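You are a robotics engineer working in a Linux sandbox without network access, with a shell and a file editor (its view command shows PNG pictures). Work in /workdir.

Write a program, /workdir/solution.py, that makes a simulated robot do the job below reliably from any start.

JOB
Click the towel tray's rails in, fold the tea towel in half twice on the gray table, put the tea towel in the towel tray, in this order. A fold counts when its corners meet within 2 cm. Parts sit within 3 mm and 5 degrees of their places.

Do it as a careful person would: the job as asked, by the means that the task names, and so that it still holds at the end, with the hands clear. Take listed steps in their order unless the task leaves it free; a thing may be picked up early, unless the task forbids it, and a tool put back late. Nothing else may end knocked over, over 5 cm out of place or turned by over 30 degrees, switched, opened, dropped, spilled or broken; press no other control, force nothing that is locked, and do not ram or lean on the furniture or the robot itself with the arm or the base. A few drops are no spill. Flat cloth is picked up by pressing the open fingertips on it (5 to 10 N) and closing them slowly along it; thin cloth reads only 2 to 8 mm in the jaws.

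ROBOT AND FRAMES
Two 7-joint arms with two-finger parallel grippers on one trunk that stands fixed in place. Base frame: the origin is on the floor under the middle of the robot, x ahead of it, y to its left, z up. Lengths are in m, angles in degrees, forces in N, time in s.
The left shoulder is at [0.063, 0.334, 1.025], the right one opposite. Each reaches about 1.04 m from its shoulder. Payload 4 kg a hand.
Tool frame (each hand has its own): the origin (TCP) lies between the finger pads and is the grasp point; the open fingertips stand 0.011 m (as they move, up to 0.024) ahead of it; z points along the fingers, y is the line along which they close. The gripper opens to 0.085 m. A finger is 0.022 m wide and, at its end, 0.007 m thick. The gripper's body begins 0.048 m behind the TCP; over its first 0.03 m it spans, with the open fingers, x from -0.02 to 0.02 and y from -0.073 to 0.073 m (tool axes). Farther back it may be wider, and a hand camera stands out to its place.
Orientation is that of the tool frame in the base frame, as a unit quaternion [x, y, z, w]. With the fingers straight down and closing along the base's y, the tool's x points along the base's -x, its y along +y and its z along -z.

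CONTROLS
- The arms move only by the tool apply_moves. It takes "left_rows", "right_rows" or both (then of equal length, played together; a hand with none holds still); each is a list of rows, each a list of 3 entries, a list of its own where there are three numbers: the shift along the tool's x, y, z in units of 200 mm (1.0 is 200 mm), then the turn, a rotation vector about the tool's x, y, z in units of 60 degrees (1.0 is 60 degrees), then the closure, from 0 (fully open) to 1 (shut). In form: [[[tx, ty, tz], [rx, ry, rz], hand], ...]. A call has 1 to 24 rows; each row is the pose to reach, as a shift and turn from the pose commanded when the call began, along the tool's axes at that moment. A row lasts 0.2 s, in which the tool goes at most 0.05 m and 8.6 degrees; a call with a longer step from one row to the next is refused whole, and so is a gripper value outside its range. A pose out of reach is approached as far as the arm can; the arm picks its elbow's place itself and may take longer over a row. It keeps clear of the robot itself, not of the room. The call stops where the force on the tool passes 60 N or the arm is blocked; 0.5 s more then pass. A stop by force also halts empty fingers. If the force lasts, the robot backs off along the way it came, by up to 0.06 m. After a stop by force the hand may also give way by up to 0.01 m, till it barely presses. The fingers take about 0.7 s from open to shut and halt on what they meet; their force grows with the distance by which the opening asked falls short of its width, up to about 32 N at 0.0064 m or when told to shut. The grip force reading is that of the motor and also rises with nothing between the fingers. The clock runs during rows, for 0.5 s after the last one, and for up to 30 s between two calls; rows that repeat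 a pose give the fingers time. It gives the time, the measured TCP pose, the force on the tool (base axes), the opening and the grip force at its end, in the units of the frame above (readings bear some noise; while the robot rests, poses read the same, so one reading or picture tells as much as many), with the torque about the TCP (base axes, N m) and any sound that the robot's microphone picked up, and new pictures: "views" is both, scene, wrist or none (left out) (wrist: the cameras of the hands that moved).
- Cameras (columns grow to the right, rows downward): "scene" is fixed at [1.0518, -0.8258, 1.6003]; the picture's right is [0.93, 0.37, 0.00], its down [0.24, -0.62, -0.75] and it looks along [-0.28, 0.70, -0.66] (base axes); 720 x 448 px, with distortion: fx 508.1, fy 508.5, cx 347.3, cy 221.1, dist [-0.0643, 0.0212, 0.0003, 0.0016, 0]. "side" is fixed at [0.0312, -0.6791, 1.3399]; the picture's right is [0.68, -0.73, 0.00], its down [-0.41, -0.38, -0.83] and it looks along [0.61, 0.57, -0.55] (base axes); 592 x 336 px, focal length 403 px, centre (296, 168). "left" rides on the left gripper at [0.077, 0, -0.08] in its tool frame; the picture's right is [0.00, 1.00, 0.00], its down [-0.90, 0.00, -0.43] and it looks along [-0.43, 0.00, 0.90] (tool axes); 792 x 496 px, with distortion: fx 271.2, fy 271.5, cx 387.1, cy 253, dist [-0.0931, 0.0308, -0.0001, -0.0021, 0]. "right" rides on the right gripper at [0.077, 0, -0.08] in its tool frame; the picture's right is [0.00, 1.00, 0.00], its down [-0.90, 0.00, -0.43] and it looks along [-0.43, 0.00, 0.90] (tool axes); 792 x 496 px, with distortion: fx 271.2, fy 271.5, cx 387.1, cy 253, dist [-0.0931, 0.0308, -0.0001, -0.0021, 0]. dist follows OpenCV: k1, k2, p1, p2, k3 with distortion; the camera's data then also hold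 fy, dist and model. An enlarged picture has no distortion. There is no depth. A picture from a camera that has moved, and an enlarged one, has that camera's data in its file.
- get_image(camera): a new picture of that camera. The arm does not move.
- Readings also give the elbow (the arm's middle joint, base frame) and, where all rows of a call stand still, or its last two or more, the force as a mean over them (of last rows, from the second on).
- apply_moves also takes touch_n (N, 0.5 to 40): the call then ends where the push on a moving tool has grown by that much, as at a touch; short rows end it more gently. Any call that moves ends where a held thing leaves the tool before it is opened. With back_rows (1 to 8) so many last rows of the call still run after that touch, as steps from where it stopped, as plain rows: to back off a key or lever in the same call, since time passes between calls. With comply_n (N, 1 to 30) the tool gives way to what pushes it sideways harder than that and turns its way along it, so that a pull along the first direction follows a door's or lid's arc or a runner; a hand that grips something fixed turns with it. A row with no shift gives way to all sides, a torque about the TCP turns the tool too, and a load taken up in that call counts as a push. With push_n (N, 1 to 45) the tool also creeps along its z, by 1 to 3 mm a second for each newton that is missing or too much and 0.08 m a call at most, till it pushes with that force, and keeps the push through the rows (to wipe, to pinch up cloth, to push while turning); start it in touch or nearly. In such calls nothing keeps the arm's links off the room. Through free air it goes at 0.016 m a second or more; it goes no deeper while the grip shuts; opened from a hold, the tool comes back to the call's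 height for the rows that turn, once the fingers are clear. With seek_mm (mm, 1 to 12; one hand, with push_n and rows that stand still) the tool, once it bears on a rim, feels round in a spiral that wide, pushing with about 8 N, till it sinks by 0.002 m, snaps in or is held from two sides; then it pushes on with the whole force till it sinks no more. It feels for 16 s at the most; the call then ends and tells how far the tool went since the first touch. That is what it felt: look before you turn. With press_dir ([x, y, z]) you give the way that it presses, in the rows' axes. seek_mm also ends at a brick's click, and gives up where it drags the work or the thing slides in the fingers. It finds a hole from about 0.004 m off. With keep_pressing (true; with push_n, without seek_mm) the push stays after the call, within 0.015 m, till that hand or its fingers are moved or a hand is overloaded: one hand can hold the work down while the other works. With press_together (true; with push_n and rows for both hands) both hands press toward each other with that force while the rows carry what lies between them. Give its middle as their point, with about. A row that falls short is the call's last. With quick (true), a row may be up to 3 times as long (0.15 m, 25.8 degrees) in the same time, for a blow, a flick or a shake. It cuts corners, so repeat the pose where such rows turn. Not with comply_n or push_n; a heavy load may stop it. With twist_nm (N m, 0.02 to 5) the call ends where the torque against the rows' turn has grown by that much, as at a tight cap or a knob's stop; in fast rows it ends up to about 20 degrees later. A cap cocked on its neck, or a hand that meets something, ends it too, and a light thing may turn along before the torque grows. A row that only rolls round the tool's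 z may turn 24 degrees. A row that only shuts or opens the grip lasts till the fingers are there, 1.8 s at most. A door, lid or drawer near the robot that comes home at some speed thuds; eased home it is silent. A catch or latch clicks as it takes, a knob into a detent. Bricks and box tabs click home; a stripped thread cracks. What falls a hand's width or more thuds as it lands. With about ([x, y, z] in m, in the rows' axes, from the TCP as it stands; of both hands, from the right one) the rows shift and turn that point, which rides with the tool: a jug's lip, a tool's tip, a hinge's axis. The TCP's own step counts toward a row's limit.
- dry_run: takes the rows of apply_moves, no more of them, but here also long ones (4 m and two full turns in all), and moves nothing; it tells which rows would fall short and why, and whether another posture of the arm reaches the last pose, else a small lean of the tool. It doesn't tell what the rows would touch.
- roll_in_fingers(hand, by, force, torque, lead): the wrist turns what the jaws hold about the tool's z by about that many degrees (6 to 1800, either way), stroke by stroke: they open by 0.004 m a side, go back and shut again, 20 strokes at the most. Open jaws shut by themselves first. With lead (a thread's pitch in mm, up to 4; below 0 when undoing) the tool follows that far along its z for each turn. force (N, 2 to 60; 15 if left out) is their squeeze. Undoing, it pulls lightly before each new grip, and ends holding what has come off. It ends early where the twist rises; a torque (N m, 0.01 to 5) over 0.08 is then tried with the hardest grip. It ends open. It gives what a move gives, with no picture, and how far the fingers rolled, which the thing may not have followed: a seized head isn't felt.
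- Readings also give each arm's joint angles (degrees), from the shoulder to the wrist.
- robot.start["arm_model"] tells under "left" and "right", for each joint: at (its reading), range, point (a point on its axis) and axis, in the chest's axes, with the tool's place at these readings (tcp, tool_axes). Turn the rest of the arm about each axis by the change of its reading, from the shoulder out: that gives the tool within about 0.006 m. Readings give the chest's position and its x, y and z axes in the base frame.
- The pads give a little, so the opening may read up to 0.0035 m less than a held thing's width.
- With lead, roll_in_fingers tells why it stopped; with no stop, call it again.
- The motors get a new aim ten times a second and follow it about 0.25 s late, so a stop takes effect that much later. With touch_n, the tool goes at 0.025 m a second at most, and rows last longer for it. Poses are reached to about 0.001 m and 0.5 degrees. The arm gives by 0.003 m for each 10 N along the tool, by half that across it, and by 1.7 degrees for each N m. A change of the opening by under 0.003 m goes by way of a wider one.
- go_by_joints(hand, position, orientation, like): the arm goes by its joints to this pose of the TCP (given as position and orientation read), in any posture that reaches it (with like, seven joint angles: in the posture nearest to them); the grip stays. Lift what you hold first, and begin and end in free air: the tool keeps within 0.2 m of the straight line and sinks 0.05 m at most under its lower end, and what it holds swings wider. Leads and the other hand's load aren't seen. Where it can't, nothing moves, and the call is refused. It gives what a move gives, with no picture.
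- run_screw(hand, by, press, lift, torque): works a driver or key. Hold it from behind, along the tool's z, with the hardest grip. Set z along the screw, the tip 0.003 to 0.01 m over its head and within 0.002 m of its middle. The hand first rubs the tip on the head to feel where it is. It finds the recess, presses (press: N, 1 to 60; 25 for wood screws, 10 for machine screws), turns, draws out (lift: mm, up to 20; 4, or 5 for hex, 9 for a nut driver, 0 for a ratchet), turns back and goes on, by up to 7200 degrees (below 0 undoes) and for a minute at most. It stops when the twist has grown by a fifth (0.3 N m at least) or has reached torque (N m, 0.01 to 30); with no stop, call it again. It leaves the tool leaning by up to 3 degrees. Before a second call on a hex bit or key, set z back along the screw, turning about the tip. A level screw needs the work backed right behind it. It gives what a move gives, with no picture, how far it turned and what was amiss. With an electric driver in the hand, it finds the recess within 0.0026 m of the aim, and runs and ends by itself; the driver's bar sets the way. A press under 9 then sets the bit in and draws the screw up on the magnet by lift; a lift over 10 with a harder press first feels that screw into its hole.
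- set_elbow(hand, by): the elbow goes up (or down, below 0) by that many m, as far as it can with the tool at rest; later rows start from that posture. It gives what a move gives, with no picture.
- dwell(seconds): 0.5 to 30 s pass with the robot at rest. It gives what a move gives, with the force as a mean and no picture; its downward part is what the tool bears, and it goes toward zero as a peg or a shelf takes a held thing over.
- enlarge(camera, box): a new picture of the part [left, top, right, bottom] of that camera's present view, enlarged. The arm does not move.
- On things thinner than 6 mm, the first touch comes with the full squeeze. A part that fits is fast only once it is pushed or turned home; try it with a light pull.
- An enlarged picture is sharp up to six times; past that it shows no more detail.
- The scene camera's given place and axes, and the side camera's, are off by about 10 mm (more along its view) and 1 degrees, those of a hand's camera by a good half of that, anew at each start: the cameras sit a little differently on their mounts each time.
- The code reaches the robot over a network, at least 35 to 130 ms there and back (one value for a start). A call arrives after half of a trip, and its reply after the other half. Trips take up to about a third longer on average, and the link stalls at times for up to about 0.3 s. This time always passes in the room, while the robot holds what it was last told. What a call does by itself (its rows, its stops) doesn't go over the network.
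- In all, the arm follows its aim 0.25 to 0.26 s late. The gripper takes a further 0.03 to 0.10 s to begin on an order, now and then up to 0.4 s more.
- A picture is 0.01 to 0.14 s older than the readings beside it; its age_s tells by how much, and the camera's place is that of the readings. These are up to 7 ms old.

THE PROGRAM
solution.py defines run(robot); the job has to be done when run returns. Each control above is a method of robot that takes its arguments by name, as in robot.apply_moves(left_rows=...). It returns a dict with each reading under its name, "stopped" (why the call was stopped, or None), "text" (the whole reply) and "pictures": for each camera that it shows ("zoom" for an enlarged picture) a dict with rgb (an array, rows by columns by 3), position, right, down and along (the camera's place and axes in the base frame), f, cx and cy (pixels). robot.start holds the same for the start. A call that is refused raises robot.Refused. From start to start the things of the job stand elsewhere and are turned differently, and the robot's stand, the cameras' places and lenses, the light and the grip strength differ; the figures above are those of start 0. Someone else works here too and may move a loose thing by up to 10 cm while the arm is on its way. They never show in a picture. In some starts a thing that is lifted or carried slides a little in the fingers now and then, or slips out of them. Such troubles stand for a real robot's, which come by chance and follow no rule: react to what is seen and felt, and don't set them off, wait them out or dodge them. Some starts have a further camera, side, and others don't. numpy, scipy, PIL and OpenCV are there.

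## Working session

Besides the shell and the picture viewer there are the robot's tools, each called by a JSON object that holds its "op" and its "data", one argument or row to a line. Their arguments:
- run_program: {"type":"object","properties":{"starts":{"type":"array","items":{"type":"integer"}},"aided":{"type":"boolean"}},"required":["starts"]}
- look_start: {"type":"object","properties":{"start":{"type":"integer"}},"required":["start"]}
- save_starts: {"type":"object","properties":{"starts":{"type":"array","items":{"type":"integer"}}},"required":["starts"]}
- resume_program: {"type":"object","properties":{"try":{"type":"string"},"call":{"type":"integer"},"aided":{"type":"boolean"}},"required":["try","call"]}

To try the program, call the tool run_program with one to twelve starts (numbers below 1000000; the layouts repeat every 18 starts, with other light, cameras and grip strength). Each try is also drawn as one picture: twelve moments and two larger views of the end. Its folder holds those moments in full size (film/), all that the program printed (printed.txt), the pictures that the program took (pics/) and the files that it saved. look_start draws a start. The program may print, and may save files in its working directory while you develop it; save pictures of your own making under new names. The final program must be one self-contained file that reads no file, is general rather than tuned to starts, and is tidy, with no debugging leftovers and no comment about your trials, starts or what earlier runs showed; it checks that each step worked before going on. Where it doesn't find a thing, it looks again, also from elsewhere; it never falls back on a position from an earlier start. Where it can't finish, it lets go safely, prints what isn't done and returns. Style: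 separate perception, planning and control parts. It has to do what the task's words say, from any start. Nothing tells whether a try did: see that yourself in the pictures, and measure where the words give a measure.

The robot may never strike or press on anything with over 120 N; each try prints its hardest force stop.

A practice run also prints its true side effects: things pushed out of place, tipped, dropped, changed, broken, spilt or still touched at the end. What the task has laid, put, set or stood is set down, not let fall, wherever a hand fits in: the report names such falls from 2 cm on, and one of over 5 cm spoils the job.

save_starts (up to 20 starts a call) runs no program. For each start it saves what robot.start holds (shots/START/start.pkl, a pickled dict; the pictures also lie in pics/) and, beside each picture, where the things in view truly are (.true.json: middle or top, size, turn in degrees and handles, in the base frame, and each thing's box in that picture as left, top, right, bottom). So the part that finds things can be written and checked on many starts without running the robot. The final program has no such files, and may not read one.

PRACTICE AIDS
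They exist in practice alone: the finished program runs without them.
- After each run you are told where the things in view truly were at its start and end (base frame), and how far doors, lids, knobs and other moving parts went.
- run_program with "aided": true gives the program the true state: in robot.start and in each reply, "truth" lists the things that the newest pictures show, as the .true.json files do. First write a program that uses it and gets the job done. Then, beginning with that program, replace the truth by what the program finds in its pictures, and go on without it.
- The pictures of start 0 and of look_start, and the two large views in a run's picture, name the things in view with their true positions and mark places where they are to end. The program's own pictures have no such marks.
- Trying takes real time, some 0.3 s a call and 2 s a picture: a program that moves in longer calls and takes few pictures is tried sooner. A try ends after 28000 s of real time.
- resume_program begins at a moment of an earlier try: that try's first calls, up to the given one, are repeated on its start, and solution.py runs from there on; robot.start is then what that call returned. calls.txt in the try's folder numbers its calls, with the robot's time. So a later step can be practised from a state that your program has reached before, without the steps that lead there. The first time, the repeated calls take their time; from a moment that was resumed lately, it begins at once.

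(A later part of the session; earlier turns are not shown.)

```bash
cd /workdir && ls && wc -l src/* dev/*.py && cat src/00_head.py src/10_geom.py src/20_view.py
```

```text
dev
lg
log.txt
mk
mkt
mont.py
pics
runs
shots
show
solution.py
src
start0
v
   15 src/00_head.py
   68 src/10_geom.py
  116 src/20_view.py
  209 src/22_parts.py
   92 src/24_towel.py
  212 src/40_plan.py
  138 src/42_plan_towel.py
  126 src/60_ctl.py
  115 src/70_bench.py
  195 src/72_rails.py
  134 src/74_towel.py
   61 dev/base0.py
   21 dev/cam0.py
   22 dev/fk.py
   40 dev/harness.py
   23 dev/layouts.py
   27 dev/lib.py
   19 dev/mo.py
   13 dev/sheets.py
    6 dev/t_rails.py
   26 dev/t_tray.py
  121 dev/tw.py
 1799 total
"""Assemble the towel tray, fold the tea towel twice and lay it in the tray.

The file has four parts: perception (pictures to poses), planning (poses to grasps and paths),
control (paths to robot calls) and the job itself, which checks each step before the next.
Lengths are in metres, angles in degrees and forces in newtons, in the robot's base frame.
"""
import itertools
from dataclasses import dataclass, replace

import cv2
import numpy as np
from scipy import ndimage
from scipy.optimize import least_squares
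from scipy.spatial.transform import Rotation

# Dimensions of the things.
TABLE_Z = 0.74
RAIL_THICKNESS, RAIL_HEIGHT = 0.012, 0.034
SHORT, LONG = 0.20, 0.28
TRAY_HALF = np.array([0.16, 0.135])
TRAY_FLOOR, TRAY_RIM = 0.009, 0.015
SLOT_INSET, SLOT_WALL = 0.009, 0.0036
TOWEL = np.array([0.476, 0.336])
STRIPE = 0.011

UP = np.array([0.0, 0.0, 1.0])


def heading(angle):
    """The level unit vector that points at this angle."""
    return np.array([np.cos(np.radians(angle)), np.sin(np.radians(angle))])


def angle_of(vector):
    return np.degrees(np.arctan2(vector[1], vector[0]))


def wrap(angle, period=360.0):
    return (angle + period / 2) % period - period / 2


def norm(vector):
    return np.linalg.norm(vector, axis=-1)


def unit(vector):
    return vector / np.maximum(norm(vector), 1e-12)[..., None]


def above(xy, height):
    """The point at this height over a place on the table."""
    return np.array([xy[0], xy[1], TABLE_Z + height])


@dataclass(frozen=True)
class Box:
    """An upright box: its middle and heading, half sizes, and heights over the table."""
    xy: np.ndarray
    yaw: float
    half: np.ndarray
    foot: float
    top: float

    @property
    def axes(self):
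        return np.array([heading(self.yaw), heading(self.yaw + 90)])

    @property
    def length(self):
        return 2 * self.half[0]

    def at(self, along, across=0.0):
        return self.xy + np.array([along, across]) @ self.axes

    def distance(self, points):
        """Signed level distance from points to the footprint."""
        excess = np.abs((np.asarray(points)[..., :2] - self.xy) @ self.axes.T) - self.half
        return norm(np.maximum(excess, 0)) + np.minimum(excess.max(axis=-1), 0)

    def shifted(self, step):
        return replace(self, xy=self.xy + step[:2], yaw=self.yaw + step[2])


# ---------------------------------------------------------------------------------------------
# Perception
# ---------------------------------------------------------------------------------------------

class View:
    """A picture with its camera, and the colour classes of its pixels."""

    def __init__(self, picture, finger_gap=None, mount_error=np.zeros(6)):
        self.given_origin = np.array(picture["position"], float)
        self.given_axes = np.array([picture["right"], picture["down"], picture["along"]], float)
        self.matrix = np.array([[picture["f"], 0, picture["cx"]],
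                                [0, picture.get("fy", picture["f"]), picture["cy"]], [0, 0, 1]], float)
        self.distortion = np.array(picture.get("dist", np.zeros(5)), float)
        self.correct(mount_error)
        self.colour = self._balanced(np.asarray(picture["rgb"], np.float32))
        smooth = cv2.GaussianBlur(self.colour, (0, 0), 0.8)
        self.hue, self.saturation, self.value = cv2.split(cv2.cvtColor(smooth, cv2.COLOR_RGB2HSV))
        self.clear = np.ones(self.hue.shape, bool) if finger_gap is None else ~self._fingers(finger_gap)

    def correct(self, mount_error):
        """Apply the camera's shift and turn on its mount, both in the camera's own axes."""
        self.origin = self.given_origin + mount_error[:3] @ self.given_axes
        self.axes = Rotation.from_rotvec(mount_error[3:], degrees=True).as_matrix().T @ self.given_axes

    def _balanced(self, rgb):
        """Scale the colours so that the gray table reads (1, 1, 1)."""
        x, y = np.meshgrid(np.linspace(0.52, 0.92, 40), np.linspace(-0.5, 0.45, 95))
        pixels, seen = self.project(np.stack([x, y, np.full_like(x, TABLE_Z)], -1), rgb.shape)
        samples = rgb[pixels[seen][:, 1].astype(int), pixels[seen][:, 0].astype(int)]
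        samples = samples[(samples.min(axis=1) > 0.72 * samples.max(axis=1)) & (samples.max(axis=1) > 85)]
        if len(samples) < 30:
            samples = rgb.reshape(-1, 3)
        level = samples.mean(axis=1, keepdims=True) + 1
        return rgb / (np.median(samples / level, axis=0) * np.median(level)).astype(np.float32)

    def _fingers(self, gap):
        """The pixels that the hand's own fingers may cover."""
        v, u = np.indices(self.hue.shape)
        x = np.abs(u - self.matrix[0, 2]) / self.matrix[0, 0]
        y = (v - self.matrix[1, 2]) / self.matrix[1, 1]
        return y > np.where(x < 5 * gap - 0.14, 0.55, 0.09 + 0.58 * np.maximum(x - 5 * gap - 0.13, 0))

    @property
    def dark_wood(self):
        return (wrap(self.hue) > -10) & (wrap(self.hue) < 28.5) & (self.saturation > 0.12)

    @property
    def light_wood(self):
        return (self.hue >= 28.5) & (self.hue < 62) & (self.saturation > 0.2)

    @property
    def greenness(self):
        """About 1 on the towel's green, and 0 on gray, white and wood."""
        red, green, blue = cv2.split(cv2.GaussianBlur(self.colour, (0, 0), 0.7))
        return np.clip((green - red) / (green + 0.1) / 0.3, 0, 1) * (green > blue - 0.02)

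    def project(self, points, shape=None):
        """Pixels of these points, and which of them lie within the picture."""
        rows, columns = (shape or self.colour.shape)[:2]
        local = (points - self.origin) @ self.axes.T
        depth = np.maximum(local[..., 2], 1e-3)
        x, y = local[..., 0] / depth, local[..., 1] / depth
        r2 = x * x + y * y
        k1, k2, p1, p2, k3 = self.distortion
        gain = 1 + r2 * (k1 + r2 * (k2 + r2 * k3))
        u = self.matrix[0, 0] * (x * gain + 2 * p1 * x * y + p2 * (r2 + 2 * x * x)) + self.matrix[0, 2]
        v = self.matrix[1, 1] * (y * gain + 2 * p2 * x * y + p1 * (r2 + 2 * y * y)) + self.matrix[1, 2]
        seen = (local[..., 2] > 0.01) & (u >= 1) & (u <= columns - 2) & (v >= 1) & (v <= rows - 2)
        return np.clip(np.stack([u, v], -1), -1e4, 1e4).astype(np.float32), seen

    def sight_lines(self, pixels):
        """Directions through these pixels, in the camera's axes."""
        flat = cv2.undistortPointsIter(np.asarray(pixels, float).reshape(-1, 1, 2), self.matrix,
                                       self.distortion, None, None, (3, 40, 1e-6)).reshape(-1, 2)
        return np.column_stack([flat, np.ones(len(flat))])

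    def meet(self, lines, height):
        """Where sight lines cross the level at this height over the table."""
        rays = lines @ self.axes
        reach = (TABLE_Z + height - self.origin[2]) / np.minimum(rays[:, 2], -1e-3)
        return self.origin[:2] + rays[:, :2] * reach[:, None]

    def sample(self, image, points):
        """The image's values at these points, and where they can be trusted."""
        pixels, seen = self.project(points)
        seen &= cv2.remap(self.clear.astype(np.uint8), pixels, None, cv2.INTER_NEAREST) > 0
        return cv2.remap(image.astype(np.float32), pixels, None, cv2.INTER_LINEAR), seen

    def outline(self, mask):
        """Sight lines along the border between a wooden thing and the bare table, finer than a pixel."""
        contours, _ = cv2.findContours(mask.astype(np.uint8), cv2.RETR_LIST, cv2.CHAIN_APPROX_NONE)
        contours = [contour[:, 0] for contour in contours if len(contour) > 60]
        if not contours:
            return np.zeros((0, 3))
        pixels = np.concatenate(contours)[:30000]
        rise_v, rise_u = np.gradient(cv2.GaussianBlur(mask.astype(np.float32), (0, 0), 1.5))
        outward = -unit(np.column_stack([rise[pixels[:, 1], pixels[:, 0]] for rise in (rise_u, rise_v)]))
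        steps = np.arange(-3.5, 4.6, 0.25)
        probes = (pixels[:, None] + outward[:, None] * steps[:, None]).astype(np.float32)
        warmth = cv2.remap(cv2.GaussianBlur(self.colour[..., 0] - self.colour[..., 2], (0, 0), 0.6),
                           probes, None, cv2.INTER_LINEAR)
        clear = cv2.remap(self.clear.astype(np.uint8), probes, None, cv2.INTER_NEAREST).all(axis=1)
        inside, outside = warmth[:, :4].mean(axis=1), warmth[:, -4:].mean(axis=1)
        good = clear & (np.abs(outside) < 0.06) & (inside - outside > 0.08)
        if not good.any():
            return np.zeros((0, 3))
        share = (warmth[good] - outside[good, None]) / (inside - outside)[good, None]
        offset = steps[0] - 0.125 + 0.25 * np.clip((share - 0.2) / 0.4, 0, 1).sum(axis=1)
        return self.sight_lines(pixels[good] + outward[good] * offset[:, None])

    def misses(self, lines, boxes):
        """By how much each sight line passes by the nearest of these boxes (below zero: through it)."""
        return np.min([box.distance(self.meet(lines, height)) for box in boxes
                       for height in np.linspace(box.foot, box.top, 2 + int((box.top - box.foot) / 0.004))], axis=0)
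```

```bash
cd /workdir && cat src/22_parts.py src/24_towel.py
```

```text
class Grid:
    """A map of the table: rows run along x and columns along y."""

    def __init__(self, cell):
        self.cell = cell
        self.corner = np.array([0.40, -0.70])
        self.xy = self.corner + cell * np.moveaxis(np.indices((round(0.60 / cell), round(1.40 / cell))), 0, -1)

    def level(self, height):
        return np.dstack([self.xy, np.full(self.xy.shape[:2], TABLE_Z + height)])

    def index(self, points):
        cells = np.round((np.asarray(points)[..., :2] - self.corner) / self.cell).astype(int)
        return tuple(np.moveaxis(np.clip(cells, 0, np.array(self.xy.shape[:2]) - 1), -1, 0))

    def carve(self, views, masks, heights):
        """The cells that some view shows, and none denies, to be filled at all these heights."""
        filled = np.ones(self.xy.shape[:2], bool)
        for height in heights:
            points, known = self.level(height), False
            for view, mask in zip(views, masks):
                share, seen = view.sample(mask, points)
                filled &= (share > 0.3) | ~seen
                known = known | seen
            filled &= known
        return filled


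MAP = Grid(0.002)


def largest_patch(mask):
    labels, count = ndimage.label(mask)
    return labels == 1 + np.argmax(np.bincount(labels.ravel())[1:]) if count else mask


@dataclass(frozen=True)
class Table:
    """The part of the table to work on, from its front and left edges."""
    front: float
    left: float

    @property
    def back(self):
        return self.front + 0.44

    @property
    def right(self):
        return self.left - 1.085

    @property
    def wall(self):
        return self.left + 0.03


def find_table(views, things):
    """The first straight edges, seen alike in all views, that lie outside the given things."""
    def first_edge(axis, span, start, direction):
        places = MAP.xy[:, 0, 0] if axis == 0 else MAP.xy[0, :, 1]
        lengthwise = MAP.xy[..., 1 - axis]
        profiles = []
        for view in views:
            colour, seen = view.sample(view.colour, MAP.level(0.0))
            seen &= view.sample(view.saturation, MAP.level(0.0))[0] < 0.16
            seen = ndimage.binary_erosion(seen, iterations=4) & (lengthwise > span[0]) & (lengthwise < span[1])
            shade = ndimage.gaussian_filter1d(np.log(colour.mean(axis=2) + 0.05), 5, axis=1 - axis)
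            step = np.minimum(np.abs(ndimage.gaussian_filter1d(shade, 0.8, axis=axis, order=1)), 0.03)
            count = seen.sum(axis=1 - axis)
            profiles.append(np.ma.array((step * seen).sum(axis=1 - axis) / np.maximum(count, 1), mask=count < 30))
        strength = np.ma.mean(np.ma.stack(profiles), axis=0).filled(0) * ((places - start) * direction > 0)
        peaks = places[(strength == ndimage.maximum_filter1d(strength, 7)) & (strength >= 0.5 * strength.max())]
        return peaks[0] if direction > 0 else peaks[-1]

    middles = np.array([thing.xy for thing in things])
    front = first_edge(0, (middles[:, 1].min(), middles[:, 1].max()), middles[:, 0].min() - 0.02, -1)
    left = first_edge(1, (front + 0.03, front + 0.42), middles[:, 1].max(), 1)
    return Table(front, left)


def tray_at(xy, yaw):
    return Box(np.array(xy, float), wrap(yaw, 180), TRAY_HALF, 0.0, TRAY_FLOOR)


def tray_solid(tray):
    """The tray's board, and the two blocks that its slots' rims span."""
    outer = TRAY_HALF - SLOT_INSET + RAIL_THICKNESS / 2 + SLOT_WALL
    rims = ([outer[0], SHORT / 2 + SLOT_WALL], [LONG / 2 + SLOT_WALL, outer[1]])
    return [tray] + [replace(tray, half=np.array(half), foot=TRAY_FLOOR, top=TRAY_RIM) for half in rims]


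def rail_at(xy, yaw, length, foot=0.0, standing=True):
    width, height = (RAIL_THICKNESS, RAIL_HEIGHT) if standing else (RAIL_HEIGHT, RAIL_THICKNESS)
    return Box(np.array(xy, float), yaw, np.array([length, width]) / 2, foot, foot + height)


def stands(rail):
    return rail.half[1] < RAIL_THICKNESS


def seats(tray):
    """Where the four rails belong, in the order of the tray's leaflet: short ones first."""
    end, side = TRAY_HALF - SLOT_INSET
    return [rail_at(tray.at(-end), tray.yaw + 90, SHORT, TRAY_FLOOR),
            rail_at(tray.at(end), tray.yaw + 90, SHORT, TRAY_FLOOR),
            rail_at(tray.at(0, -side), tray.yaw, LONG, TRAY_FLOOR),
            rail_at(tray.at(0, side), tray.yaw, LONG, TRAY_FLOOR)]


def find_tray(view):
    """The tray's rough place, or None if too little of it shows."""
    wood = MAP.carve([view], [view.light_wood], [TRAY_FLOOR])
    patch = largest_patch(ndimage.binary_opening(wood, iterations=3))
    if patch.sum() * MAP.cell ** 2 < 0.03:
        return None
    middle, sides, yaw = cv2.minAreaRect((MAP.xy[patch] * 1000).astype(np.float32))
    return tray_at(np.array(middle) / 1000, yaw if sides[0] > sides[1] else yaw + 90)


def fit_outline(views, lines, thing, solid, reach):
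    """Shift and turn a thing till its solid fits the outlines. Also tells what share of them it then meets."""
    lines = [found[np.abs(view.misses(found, solid(thing))) < reach] for view, found in zip(views, lines)]
    if sum(map(len, lines)) < 40:
        return thing, 0.0

    def misses(step):
        boxes = solid(thing.shifted(step[:3] * [1e-3, 1e-3, 1]))
        return np.concatenate([view.misses(found, boxes) * 1e3 - step[3] for view, found in zip(views, lines)])

    step = np.zeros(4)
    for loss, scale in (("soft_l1", 3.0), ("cauchy", 1.0)):
        step = least_squares(lambda s: np.append(misses(s), s * [0.05, 0.05, 0.05, 3]), step,
                             loss=loss, f_scale=scale, max_nfev=40).x
    return thing.shifted(step[:3] * [1e-3, 1e-3, 1]), np.mean(np.abs(misses(step)) < 1.5)


def find_mount_error(views, tray, tray_known):
    """How a hand's camera sits on its mount, from several views of the tray; with the tray and the misfit."""
    lines = [view.outline(view.light_wood)[::4] for view in views]
    lines = [found[np.abs(view.misses(found, tray_solid(tray))) < 0.03] for view, found in zip(views, lines)]
    units = np.array([1e-3, 1e-3, 1e-3, 1, 1, 1, 1e-3, 1e-3, 1])
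    trust = np.array([0.06] * 3 + [0.6] * 3 + [5.0 if tray_known else 0.001] * 3 + [2.0])

    def misses(step):
        boxes = tray_solid(tray.shifted((step[:9] * units)[6:]))
        for view in views:
            view.correct((step[:9] * units)[:6])
        return np.concatenate([view.misses(found, boxes) * 1e3 - step[9] for view, found in zip(views, lines)])

    if min(map(len, lines)) < 20:
        return np.zeros(6), tray, np.inf
    step = np.zeros(10)
    for loss, scale in (("soft_l1", 1.0), ("cauchy", 0.5)):
        step = least_squares(lambda s: np.append(misses(s), s * trust), step, loss=loss, f_scale=scale, max_nfev=60).x
    misfit = np.percentile(np.abs(misses(step)), 85) * 1e-3
    return (step[:9] * units)[:6], tray.shifted((step[:9] * units)[6:]), misfit


def straight_strips(points, width):
    """Pick straight strips out of map points, longest first, as (middle, heading, length)."""
    strips = []
    while len(points) * MAP.cell ** 2 > 0.05 * width:
        bins = np.arange(-1.5, 1.5, MAP.cell)
        votes = np.array([ndimage.uniform_filter1d(np.histogram(points @ heading(yaw + 90), bins)[0].astype(float),
                                                   round(width / MAP.cell)) for yaw in np.arange(0.5, 180)])
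        turn, place = np.unravel_index(np.argmax(votes), votes.shape)
        yaw, offset = turn + 0.5, bins[place]
        across, along = points @ heading(yaw + 90) - offset, points @ heading(yaw)
        inside = np.sort(along[np.abs(across) < width / 3])
        run = max(np.split(inside, np.flatnonzero(np.diff(inside) > 0.012) + 1), key=len)
        if len(run) < 10:
            break
        own = (np.abs(across) < width / 2 + 0.005) & (along > run[0] - 0.004) & (along < run[-1] + 0.004)
        if run[-1] - run[0] > 0.12 and own.sum() * MAP.cell ** 2 > 0.6 * width * (run[-1] - run[0]):
            strips.append(((run[0] + run[-1]) / 2 * heading(yaw) + (offset + across[own].mean()) * heading(yaw + 90),
                           wrap(yaw, 180), run[-1] - run[0]))
        points = points[~own]
    return strips


def overlap(rail, other):
    return np.mean(other.distance([rail.at(along) for along in np.linspace(-1, 1, 11) * rail.half[0]]) < 0.006)


def find_rails(views, far_limit):
    """All rails in these views, whether they stand on edge or lie flat."""
    masks = [ndimage.binary_dilation(view.dark_wood) for view in views]
    lines = [view.outline(view.dark_wood)[::2] for view in views]
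    low = MAP.carve(views, masks, [0.010]) & (MAP.xy[..., 0] < far_limit)
    tall = low & MAP.carve(views, masks, [0.032])
    broad = ndimage.binary_opening(low, cv2.getStructuringElement(cv2.MORPH_ELLIPSE, (13, 13)))
    fits = []
    for standing, cells, width in ((False, broad, RAIL_HEIGHT), (True, tall, RAIL_THICKNESS)):
        for xy, yaw, length in straight_strips(MAP.xy[cells], width):
            rail = rail_at(xy, yaw, LONG if length > (SHORT + LONG) / 2 else SHORT, standing=standing)
            fits.append(fit_outline(views, lines, rail, lambda box: [box], 0.009))
    rails = []
    for rail, _ in sorted(fits, key=lambda fit: -fit[1]):
        if all(overlap(rail, other) < 0.5 for other in rails):
            rails.append(rail)
    return rails


def shows_rail(view, rail):
    """Whether the view has dark wood all along the top of this rail."""
    line = np.array([[above(rail.at(along), rail.top - 0.003) for along in np.linspace(-0.93, 0.93, 60) * rail.half[0]]])
    dark, seen = view.sample(view.dark_wood, line)
    return seen.sum() > 10 and dark[seen].mean() > 0.85



def closed(cells, radius):
    """The cells with all gaps narrower than twice the radius filled."""
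    return ndimage.distance_transform_edt(ndimage.distance_transform_edt(~cells) < radius / MAP.cell) >= radius / MAP.cell


def green_cells(view, height):
    """The map cells that show the towel's green checks, and all that the view shows."""
    green, seen = view.sample(view.greenness, MAP.level(height))
    return ndimage.binary_opening((green > 0.55) & seen), seen


def towel_cells(view, height):
    """The map cells that the towel covers, its pale stripes included."""
    level = MAP.level(height)
    checks, seen = green_cells(view, height)
    if not checks.any():
        return checks
    away = ndimage.distance_transform_edt(~checks) * MAP.cell
    plain = seen & ~ndimage.binary_dilation(view.sample(view.light_wood | view.dark_wood, level)[0] > 0.5, iterations=2)
    red, green, blue = cv2.split(view.sample(cv2.GaussianBlur(view.colour, (0, 0), 0.7), level)[0])
    bare = (plain & (away > 1.3 * STRIPE) & (green > 0.5)).astype(float)

    def excess(values):
        return values - ndimage.gaussian_filter(values * bare, 4) / (ndimage.gaussian_filter(bare, 4) + 1e-6)

    paleness = excess((2 * green - red - blue) / (green + 0.1)) / 0.12 + np.clip(excess(green) - 0.1, 0, 1) / 0.2
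    cells = closed(checks | ndimage.binary_opening(plain & (away < 1.25 * STRIPE) & (paleness > 0.55)), STRIPE)
    return ndimage.binary_fill_holes(largest_patch(cells))


def polygon_area(points):
    x, y = np.moveaxis(np.asarray(points), -1, 0)
    return (x * np.roll(y, -1, -1) - y * np.roll(x, -1, -1)).sum(axis=-1) / 2


class Sheet:
    """The towel as seen from above. Its corners run anticlockwise: near left, near right, far right, far left."""

    def __init__(self, cells, checks):
        self.cells, self.checks = cells, checks
        self.area = cells.sum() * MAP.cell ** 2
        self.middle = MAP.xy[cells].mean(axis=0)
        self.depth = ndimage.distance_transform_edt(cells) * MAP.cell
        contours, _ = cv2.findContours(cells.astype(np.uint8), cv2.RETR_EXTERNAL, cv2.CHAIN_APPROX_NONE)
        outline = MAP.corner + MAP.cell * max(contours, key=len)[:, 0, ::-1]
        self.outline = outline if polygon_area(outline) > 0 else outline[::-1]
        corners = np.array([self._sharpened(index) for index in self._widest_four()])
        self.corners = max((np.roll(corners, turn, 0) for turn in range(4)),
                           key=lambda c: (c[0] - c[1] + c[3] - c[2])[1] + (c[2] - c[1] + c[3] - c[0])[0])

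    def _widest_four(self):
        """The four points of the outline that span the most area."""
        hull = np.sort(cv2.convexHull((self.outline * 1000).astype(np.float32), returnPoints=False).ravel())
        fours = np.array(list(itertools.combinations(hull[::1 + len(hull) // 50], 4)))
        return fours[np.argmax(polygon_area(self.outline[fours]))]

    def _sharpened(self, index):
        """Where the edges on either side of a blunt corner meet, if they are straight."""
        lines = []
        for side in (-1, 1):
            edge = self.outline.take(index + side * np.arange(6, 30), axis=0, mode="wrap")
            normal = np.linalg.svd(edge - edge.mean(axis=0))[2][1]
            normal *= np.sign(normal @ (edge.mean(axis=0) - self.middle))
            lines.append([*normal, normal @ edge.mean(axis=0) + MAP.cell / 2])
        meeting = np.linalg.lstsq(np.array(lines)[:, :2], np.array(lines)[:, 2], rcond=None)[0]
        return meeting if norm(meeting - self.outline[index]) < 0.012 else self.outline[index]

    def span(self, first, second):
        return norm(self.corners[first] - self.corners[second])

    def raggedness(self):
        """How far the outline strays from the straight sides between the corners."""
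        sides = (self.corners * 1000).astype(np.float32)
        return max(abs(cv2.pointPolygonTest(sides, tuple(point * 1000), True)) for point in self.outline) / 1000

    def inside(self, point, depth):
        """The place nearest to a point that lies at least this far within the outline."""
        places = MAP.xy[self.depth >= min(depth, self.depth.max())]
        return places[np.argmin(norm(places - point))]

    def matches(self, view):
        """Whether a close view shows the checks where they were."""
        checks, seen = green_cells(view, 0.002)
        near = seen & (norm(MAP.xy - view.origin[:2]) < 0.12) & ndimage.maximum_filter(self.cells | checks, 9)
        log('match',near.sum(),np.mean((checks == self.checks)[near]))
        return near.any() and np.mean((checks == self.checks)[near]) > 0.6


def find_towel(view, height=0.002):
    cells = towel_cells(view, height)
    return Sheet(cells, green_cells(view, height)[0]) if cells.sum() * MAP.cell ** 2 > 0.008 else None
```

```bash
cd /workdir && cat src/40_plan.py src/42_plan_towel.py
```

```text
# ---------------------------------------------------------------------------------------------
# Planning
# ---------------------------------------------------------------------------------------------

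HANDS = ("left", "right")
SHOULDER = {"left": np.array([0.06, 0.332, 1.025]), "right": np.array([0.06, -0.332, 1.025])}
WRIST_REACH = (0.27, 0.722)
UPPER_ARM, FOREARM, WRIST_TO_TCP = 0.42, 0.315, 0.31
TIP = 0.024
FINGER_HALF_WIDTH = 0.011
FULL_OPENING = 0.085
CAMERA_IN_TOOL = np.array([0.077, 0.0, -0.08])


@dataclass(frozen=True)
class Pose:
    position: np.ndarray
    axes: np.ndarray

    def moved(self, shift):
        return Pose(self.position + shift, self.axes)

    def raised(self, height):
        return self.moved(height * UP)

    def point(self, local):
        return self.position + np.asarray(local) @ self.axes.T

    def turn_to(self, other):
        """The rotation vector, in this pose's axes, that leads to the other pose."""
        return Rotation.from_matrix(self.axes.T @ other.axes).as_rotvec(degrees=True)

    def toward(self, other, share):
        return Pose(self.position + share * (other.position - self.position),
                    self.axes @ turning(share * self.turn_to(other)))


def turning(rotation_vector):
    return Rotation.from_rotvec(rotation_vector, degrees=True).as_matrix()


def hand_axes(yaw, lean=0.0, toward=None):
    """Fingers down with the camera on the side `yaw`, then leaned so that they point to the side `toward`."""
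    toward = yaw if toward is None else toward
    return turning(lean * np.append(heading(toward - 90), 0)) @ turning(yaw * UP) @ np.diag([1.0, -1.0, -1.0])


def within_reach(hand, pose, spare=0.0):
    stretch = norm(pose.point([0, 0, -WRIST_TO_TCP]) - SHOULDER[hand])
    return WRIST_REACH[0] <= stretch <= WRIST_REACH[1] - spare


def camera_over(xy, height, axes):
    """The pose that holds the hand's camera at this height over a place."""
    return Pose(above(xy, height) - axes @ CAMERA_IN_TOOL, axes)


def hand_hull(pose, opening):
    """Points on the outside of the knuckles, the camera and the wrist."""
    knuckle = 0.062 + 0.13 * opening
    return pose.point([[x, side * y, z] for side in (-1, 1) for x, y, z in (
        (0.02, knuckle, -0.048), (-0.02, knuckle, -0.048), (0.1, 0.03, -0.075), (0.06, 0.03, -0.06),
        (-0.06, 0.03, -0.11), (0.08, 0.05, -0.16), (-0.05, 0.05, -0.16), (0.05, 0.06, -0.33), (-0.05, 0.06, -0.33))])


def arm_spheres(hand, pose):
    """Centres and radii of spheres that hold the hand and the arm, with the elbow up."""
    parts = np.array([(0, 0, 0.005, 0.02), (0, 0.04, -0.05, 0.03), (0, -0.04, -0.05, 0.03), (0.075, 0, -0.08, 0.035),
                      (-0.01, 0, -0.11, 0.055), (0.015, 0, -0.17, 0.065), (0, 0, -0.24, 0.05), (0, 0, -0.31, 0.055)])
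    wrist, shoulder = pose.point([0, 0, -WRIST_TO_TCP]), SHOULDER[hand]
    line, stretch = unit(wrist - shoulder), norm(wrist - shoulder)
    ahead = min((UPPER_ARM ** 2 - FOREARM ** 2 + stretch ** 2) / (2 * stretch), UPPER_ARM)
    elbow = shoulder + ahead * line + np.sqrt(UPPER_ARM ** 2 - ahead ** 2) * unit(UP - line[2] * line)
    links = np.vstack([np.linspace(wrist, elbow, 6), np.linspace(elbow, shoulder, 6)])
    return np.vstack([pose.point(parts[:, :3]), links]), np.append(parts[:, 3], np.full(len(links), 0.06))


def clearance(poses):
    """The room between the two arms."""
    (left, left_radii), (right, right_radii) = (arm_spheres(hand, poses[hand]) for hand in HANDS)
    return (norm(left[:, None] - right) - left_radii[:, None] - right_radii).min()


def elbow_swing(hand, pose, elbow):
    """How far the elbow has swung from straight up: outward above zero, inward below."""
    line = unit(pose.point([0, 0, -WRIST_TO_TCP]) - SHOULDER[hand])
    upward = unit(UP - line[2] * line)
    outward = np.cross(upward, line) * np.sign(SHOULDER[hand][1])
    return angle_of((elbow - SHOULDER[hand]) @ np.column_stack([upward, outward]))


def usable(hand, pose, table, opening=0.0, spare=0.0):
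    """Whether the arm reaches this pose without winding up its wrist or meeting the wall."""
    twist = wrap(angle_of(pose.axes[:, 1]) + 90 - angle_of(pose.position - SHOULDER[hand]))
    return within_reach(hand, pose, spare) and abs(twist) < 135 and hand_hull(pose, opening)[:, 1].max() < table.wall


def viewing_pose(hand, xy, height, table=None, yaw=0.0):
    """A pose whose camera looks down on a place, from as nearly above it as the arm and the wall allow."""
    outward = angle_of(xy - SHOULDER[hand][:2])
    for shortfall in np.arange(0, 0.4, 0.01):
        axes = turning(min(200 * shortfall, 15) * np.append(heading(outward - 90), 0)) @ hand_axes(yaw, 18)
        pose = camera_over(xy - shortfall * heading(outward), height, axes)
        if table is not None:
            pose = pose.moved([0, min(0, table.wall - 0.02 - hand_hull(pose, FULL_OPENING)[:, 1].max()), 0])
        if within_reach(hand, pose, 0.01):
            break
    return pose


def parking_pose(hand):
    return Pose(np.array([0.58, 0.33 if hand == "left" else -0.42, 1.04]), hand_axes(0, 25))


@dataclass(frozen=True)
class RailGrip:
    """How a hand holds a rail: where along it, leaning along it, and rolled away from the wall at the pick."""
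    hand: str
    yaw: float
    shift: float
    lean: float
    roll: float
    opening: float

    def pose(self, rail):
        height = 0.038 if stands(rail) else 0.0255 + 0.004 * abs(np.sin(np.radians(self.lean)))
        return Pose(above(rail.at(self.shift), rail.foot + height), hand_axes(rail.yaw, self.lean))

    def pick_pose(self, rail):
        pose = self.pose(replace(rail, yaw=self.yaw))
        foot, turn = above(rail.xy, rail.foot), turning(self.roll * np.append(heading(self.yaw), 0))
        return Pose(foot + turn @ (pose.position - foot), turn @ pose.axes)

    def poses_at(self, place, table):
        """The usable poses that put the rail at this place, either way round, least twisted first."""
        yaws = sorted((wrap(place.yaw), wrap(place.yaw + 180)), key=lambda yaw: abs(yaw - wrap(self.yaw)))
        poses = [self.pose(replace(place, yaw=yaw)) for yaw in yaws]
        return [pose for pose in poses if usable(self.hand, pose, table, self.opening)
                and within_reach(self.hand, pose.raised(0.05))]


def rail_grips(hand, rail, neighbours, table, shifts=(0, -0.02, 0.02, -0.04, 0.04, -0.07, 0.07)):
    """The ways for this hand to take a rail, plainest first."""
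    grips = []
    for flip, shift, lean, roll, play in itertools.product(
            (0, 180), shifts, (0, 10, -10, 20, 30, 40), (0, 20, -20), (0.011, 0.007, 0.004)):
        if roll and (play < 0.01 or not stands(rail)):
            continue
        grip = RailGrip(hand, wrap(rail.yaw + flip), shift, lean, roll, 2 * (rail.half[1] + (0.014 if roll else play)))
        pose = grip.pick_pose(rail)
        fingers = pose.point([[x, side * (grip.opening / 2 + y), z] for x in (-0.012, 0.012) for side in (-1, 1)
                              for y in (0, 0.008) for z in (0, TIP)])
        room = min([other.distance(fingers).min() for other in neighbours] + [0.006])
        if room > 0 and usable(hand, pose, table, grip.opening) and within_reach(hand, pose.raised(0.05)):
            cost = abs(lean) / 10 + 60 * abs(shift) + abs(roll) / 4 + abs(grip.yaw) / 150 - 150 * play - 600 * room
            grips.append((cost, grip))
    return [grip for _, grip in sorted(grips, key=lambda entry: entry[0])]


def resting_places(length, occupied, table, near):
    """Free places where a rail can stand within the right hand's plain reach, roomiest first."""
    room = ndimage.distance_transform_edt(~occupied) * MAP.cell
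    places = []
    for x, y, yaw in itertools.product(np.arange(0.05, 0.26, 0.015), np.arange(-0.26, 0.13, 0.02), range(-90, 90, 15)):
        place = rail_at([table.front + x, y], yaw, length)
        line = np.array([place.at(along) for along in np.linspace(-0.5, 0.5, 9) * length])
        free = min(room[MAP.index(line)].min(), room[MAP.index(place.xy)] - 0.015,
                   line[:, 0].min() - table.front + 0.005, 0.06)
        if free > 0.015 and within_reach("right", Pose(above(place.xy, 0.09), hand_axes(0)), 0.005):
            places.append((0.03 * norm(place.xy - near) - free, place))
    return [place for _, place in sorted(places, key=lambda entry: entry[0])]


def carrying_lift(start, goal, length, heights):
    """How far a rail must be lifted to pass over all that stands between two poses."""
    passed = np.zeros(heights.shape, bool)
    for share in np.linspace(0, 1, 40):
        pose = start.toward(goal, share)
        along = heading(angle_of(pose.axes[:, 1]) + 90)
        passed[MAP.index(pose.position[:2] + np.outer(np.linspace(-0.7, 0.7, 30) * length, along))] = True
    return heights[ndimage.maximum_filter(passed, 15)].max() + 0.02


def drawn_in(hand, pose):
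    """The pose, shifted toward the shoulder as far as is needed to reach it."""
    arm = pose.point([0, 0, -WRIST_TO_TCP]) - SHOULDER[hand]
    return pose.moved(-np.append(unit(arm[:2]), 0) * 1.05 * max(0, norm(arm) - WRIST_REACH[1]))


def swing(hand, start, goal):
    """Poses from start to goal that turn the wrist through its middle range and stay within reach."""
    yaws = [wrap(angle_of(pose.axes[:, 1]) + 90) for pose in (start, goal)]
    level = [Pose(pose.position, pose.axes @ turning(yaw * UP)) for pose, yaw in zip((start, goal), yaws)]
    poses = []
    for share in (0.25, 0.5, 0.75):
        pose = level[0].toward(level[1], share)
        poses.append(drawn_in(hand, Pose(pose.position, pose.axes @ turning(-np.interp(share, [0, 1], yaws) * UP))))
    return [start, *poses, goal]


def other_hand(hand):
    return HANDS[1 - HANDS.index(hand)]


def shift_into_reach(seat):
    """How the tray must slide for the right hand to come straight down on this seat."""
    for pull in np.arange(0, 0.25, 0.01):
        if within_reach("right", Pose(above(seat.xy - [pull, 0], 0.1), hand_axes(0)), 0.006 if pull else 0.001):
            break
    return np.array([-pull, 0.0])



def touching(xy, height, axes, opening=0.0):
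    """The pose that has the lowest edge of the fingertips at this height over a place."""
    edge = -np.clip(8 * axes[2, 0], -1, 1) * FINGER_HALF_WIDTH
    return Pose(above(xy, height) - axes @ [edge, 0, TIP - 0.013 * (opening / FULL_OPENING) ** 2.3], axes)


def overhead_pose(hand, xy, height):
    """A pose whose camera sees the table all round a place, with the fingers out of the way."""
    for shortfall in np.arange(0, 0.4, 0.01):
        pose = camera_over(xy - [shortfall, 0], height, hand_axes(0, 4 + np.degrees(shortfall / height)))
        if within_reach(hand, pose, 0.015):
            break
    return pose


def rectangle(middle, size):
    """Corners of a rectangle with its first side along y, in the order of a sheet's."""
    return middle + np.array([[-1, 1], [-1, -1], [1, -1], [1, 1]]) * size[::-1] / 2


def spreading_place(table, tray):
    """Where the open towel is to lie: by the front edge, between the arms and clear of the tray."""
    return np.array([table.front + 0.035 + TOWEL[1] / 2, max(0.03, tray.xy[1] + TRAY_HALF[1] + 0.055 + TOWEL[0] / 2)])


EDGES = ((0, 1), (3, 2), (1, 2), (0, 3))
DIAGONALS = ((0, 2), (1, 3))


def slack(sheet, goal):
    """By how much each edge and diagonal of the sheet is shorter than that of the goal."""
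    return {pair: norm(goal[pair[0]] - goal[pair[1]]) - sheet.span(*pair) for pair in EDGES + DIAGONALS}


def lies_flat(sheet, size, tolerance):
    """Whether the sheet is a smooth rectangle of this size."""
    short = slack(sheet, rectangle(sheet.middle, size))
    return (max(abs(short[pair]) for pair in EDGES) < tolerance and sheet.raggedness() < tolerance + 0.003
            and abs(short[DIAGONALS[0]] - short[DIAGONALS[1]]) < 2.5 * tolerance)


class Spreading:
    """Chooses the pairs of strokes, each (start, end), that smooth the towel out onto a goal."""

    def __init__(self, goal):
        self.goal = goal
        self.pulled, self.stretched, self.swept = [], set(), []

    def done(self, sheet):
        tolerance = np.interp(len(self.pulled), [12, 24], [0.008, 0.014])
        return lies_flat(sheet, TOWEL, tolerance) and norm(sheet.corners - self.goal).max() < 0.03

    def next_strokes(self, sheet):
        """The strokes for the two hands, and how far they go in a row. Pairs just pulled wait for the others."""
        short, off = slack(sheet, self.goal), norm(sheet.corners - self.goal)
        need = {pair: short[pair] * (1 if pair in EDGES else 0.4) + 0.15 * off[list(pair)].sum() + 0.003 for pair in short}
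        shortest = max(EDGES, key=short.get)
        if shortest in self.stretched and short[shortest] > 0.014:
            return self._sweep(sheet, shortest), 0.035
        for age, pair in enumerate(reversed(self.pulled[-3:])):
            need[pair] = need.get(pair, 0) * 0.25 * (age + 1)
        return self._pull(sheet, max(short, key=need.get)), 0.012

    def _pull(self, sheet, pair):
        """Draw two corners apart, a little beyond their goals."""
        goal, strokes = self.goal, []
        nearly_open = sheet.area > 0.85 * TOWEL.prod()
        self.pulled.append(pair)
        if nearly_open:
            self.stretched.add(pair)
        for corner, other in (pair, pair[::-1]):
            start = sheet.inside(sheet.corners[corner], 0.016 if sheet.area > 0.4 * TOWEL.prod() else 0.012)
            inward = unit(unit(goal[corner - 1] - goal[corner]) + unit(goal[corner - 3] - goal[corner]))
            end = goal[corner] + inward * norm(start - sheet.corners[corner]) + 0.004 * unit(goal[corner] - goal[other])
            strokes.append((start, end))
        return strokes

    def _sweep(self, sheet, shortest):
        """An edge that stays short has an end tucked under. Drawing the cloth briskly away from that end unrolls it."""
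        sides = [pair for pair in EDGES if len({*pair, *shortest}) == 3]
        pair = min(sides, key=lambda pair: (self.swept.count(pair), -norm((sheet.corners - self.goal)[list(pair)]).max()))
        self.swept.append(pair)
        self.pulled += [None] * 3
        self.stretched.clear()
        first, second = sheet.corners[list(pair)]
        inward = sheet.middle - (first + second) / 2
        starts = [corner + 0.05 * unit(other - corner) + 0.1 * unit(inward) for corner, other in ((first, second), (second, first))]
        return [(start, start + 0.8 * inward) for start in starts]


def stroke_attitudes(hand, stroke, table):
    """The attitudes, each with its lean, in which this hand can draw its fingertips along a stroke."""
    outward = angle_of(np.mean(stroke, axis=0) - SHOULDER[hand][:2])
    for turn, lean in itertools.product((0, -25, 25), range(4, 53, 6)):
        axes = hand_axes(outward + turn, lean)
        if all(usable(hand, touching(xy, height, axes), table, spare=0.008) for xy in stroke for height in (0, 0.08)):
            yield lean + 0.2 * abs(turn), axes


def share_strokes(strokes, table):
    """Give each hand one of two strokes, as (start, end, axes), so that the arms keep clear of each other."""
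    plans = []
    for order in (strokes, strokes[::-1]):
        options = [list(stroke_attitudes(hand, stroke, table)) for hand, stroke in zip(HANDS, order)]
        for (left_lean, left), (right_lean, right) in itertools.product(*options):
            plans.append((left_lean + right_lean + 1.2 * abs(left_lean - right_lean),
                          {"left": (*order[0], left), "right": (*order[1], right)}))
    for _, plan in sorted(plans, key=lambda entry: entry[0]):
        if all(clearance({hand: touching(start + share * (end - start), 0, axes)
                          for hand, (start, end, axes) in plan.items()}) > 0.03 for share in (0, 0.5, 1)):
            return plan
    return None


class Hanger:
    """Hands that hold the towel's top edge and move as one body."""

    def __init__(self, poses, middle, yaw):
        self.poses, self.middle, self.yaw = poses, middle, yaw

    def at(self, x, y, height, yaw, pitch):
        """The poses with the held edge here, and the fingers tipped forward by `pitch` or as far as reach demands."""
        for angle in np.arange(pitch, pitch + 60, 2):
            turn = turning(-angle * np.append(heading(yaw), 0)) @ turning((yaw - self.yaw) * UP)
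            poses = {hand: Pose(above((x, y), height) + turn @ (pose.position - self.middle), turn @ pose.axes)
                     for hand, pose in self.poses.items()}
            if all(within_reach(hand, pose, 0.012) for hand, pose in poses.items()):
                break
        return poses

    def through(self, stations):
        """Paths through stations (x, y, height, yaw, pitch), starting from the first."""
        stations = np.array(stations, float)
        steps = [self.at(*(start + share * (end - start))) for start, end in zip(stations, stations[1:])
                 for share in np.linspace(0, 1, 2 + int(norm((end - start)[:3]) / 0.06))[1:]]
        return {hand: [step[hand] for step in steps] for hand in self.poses}
```

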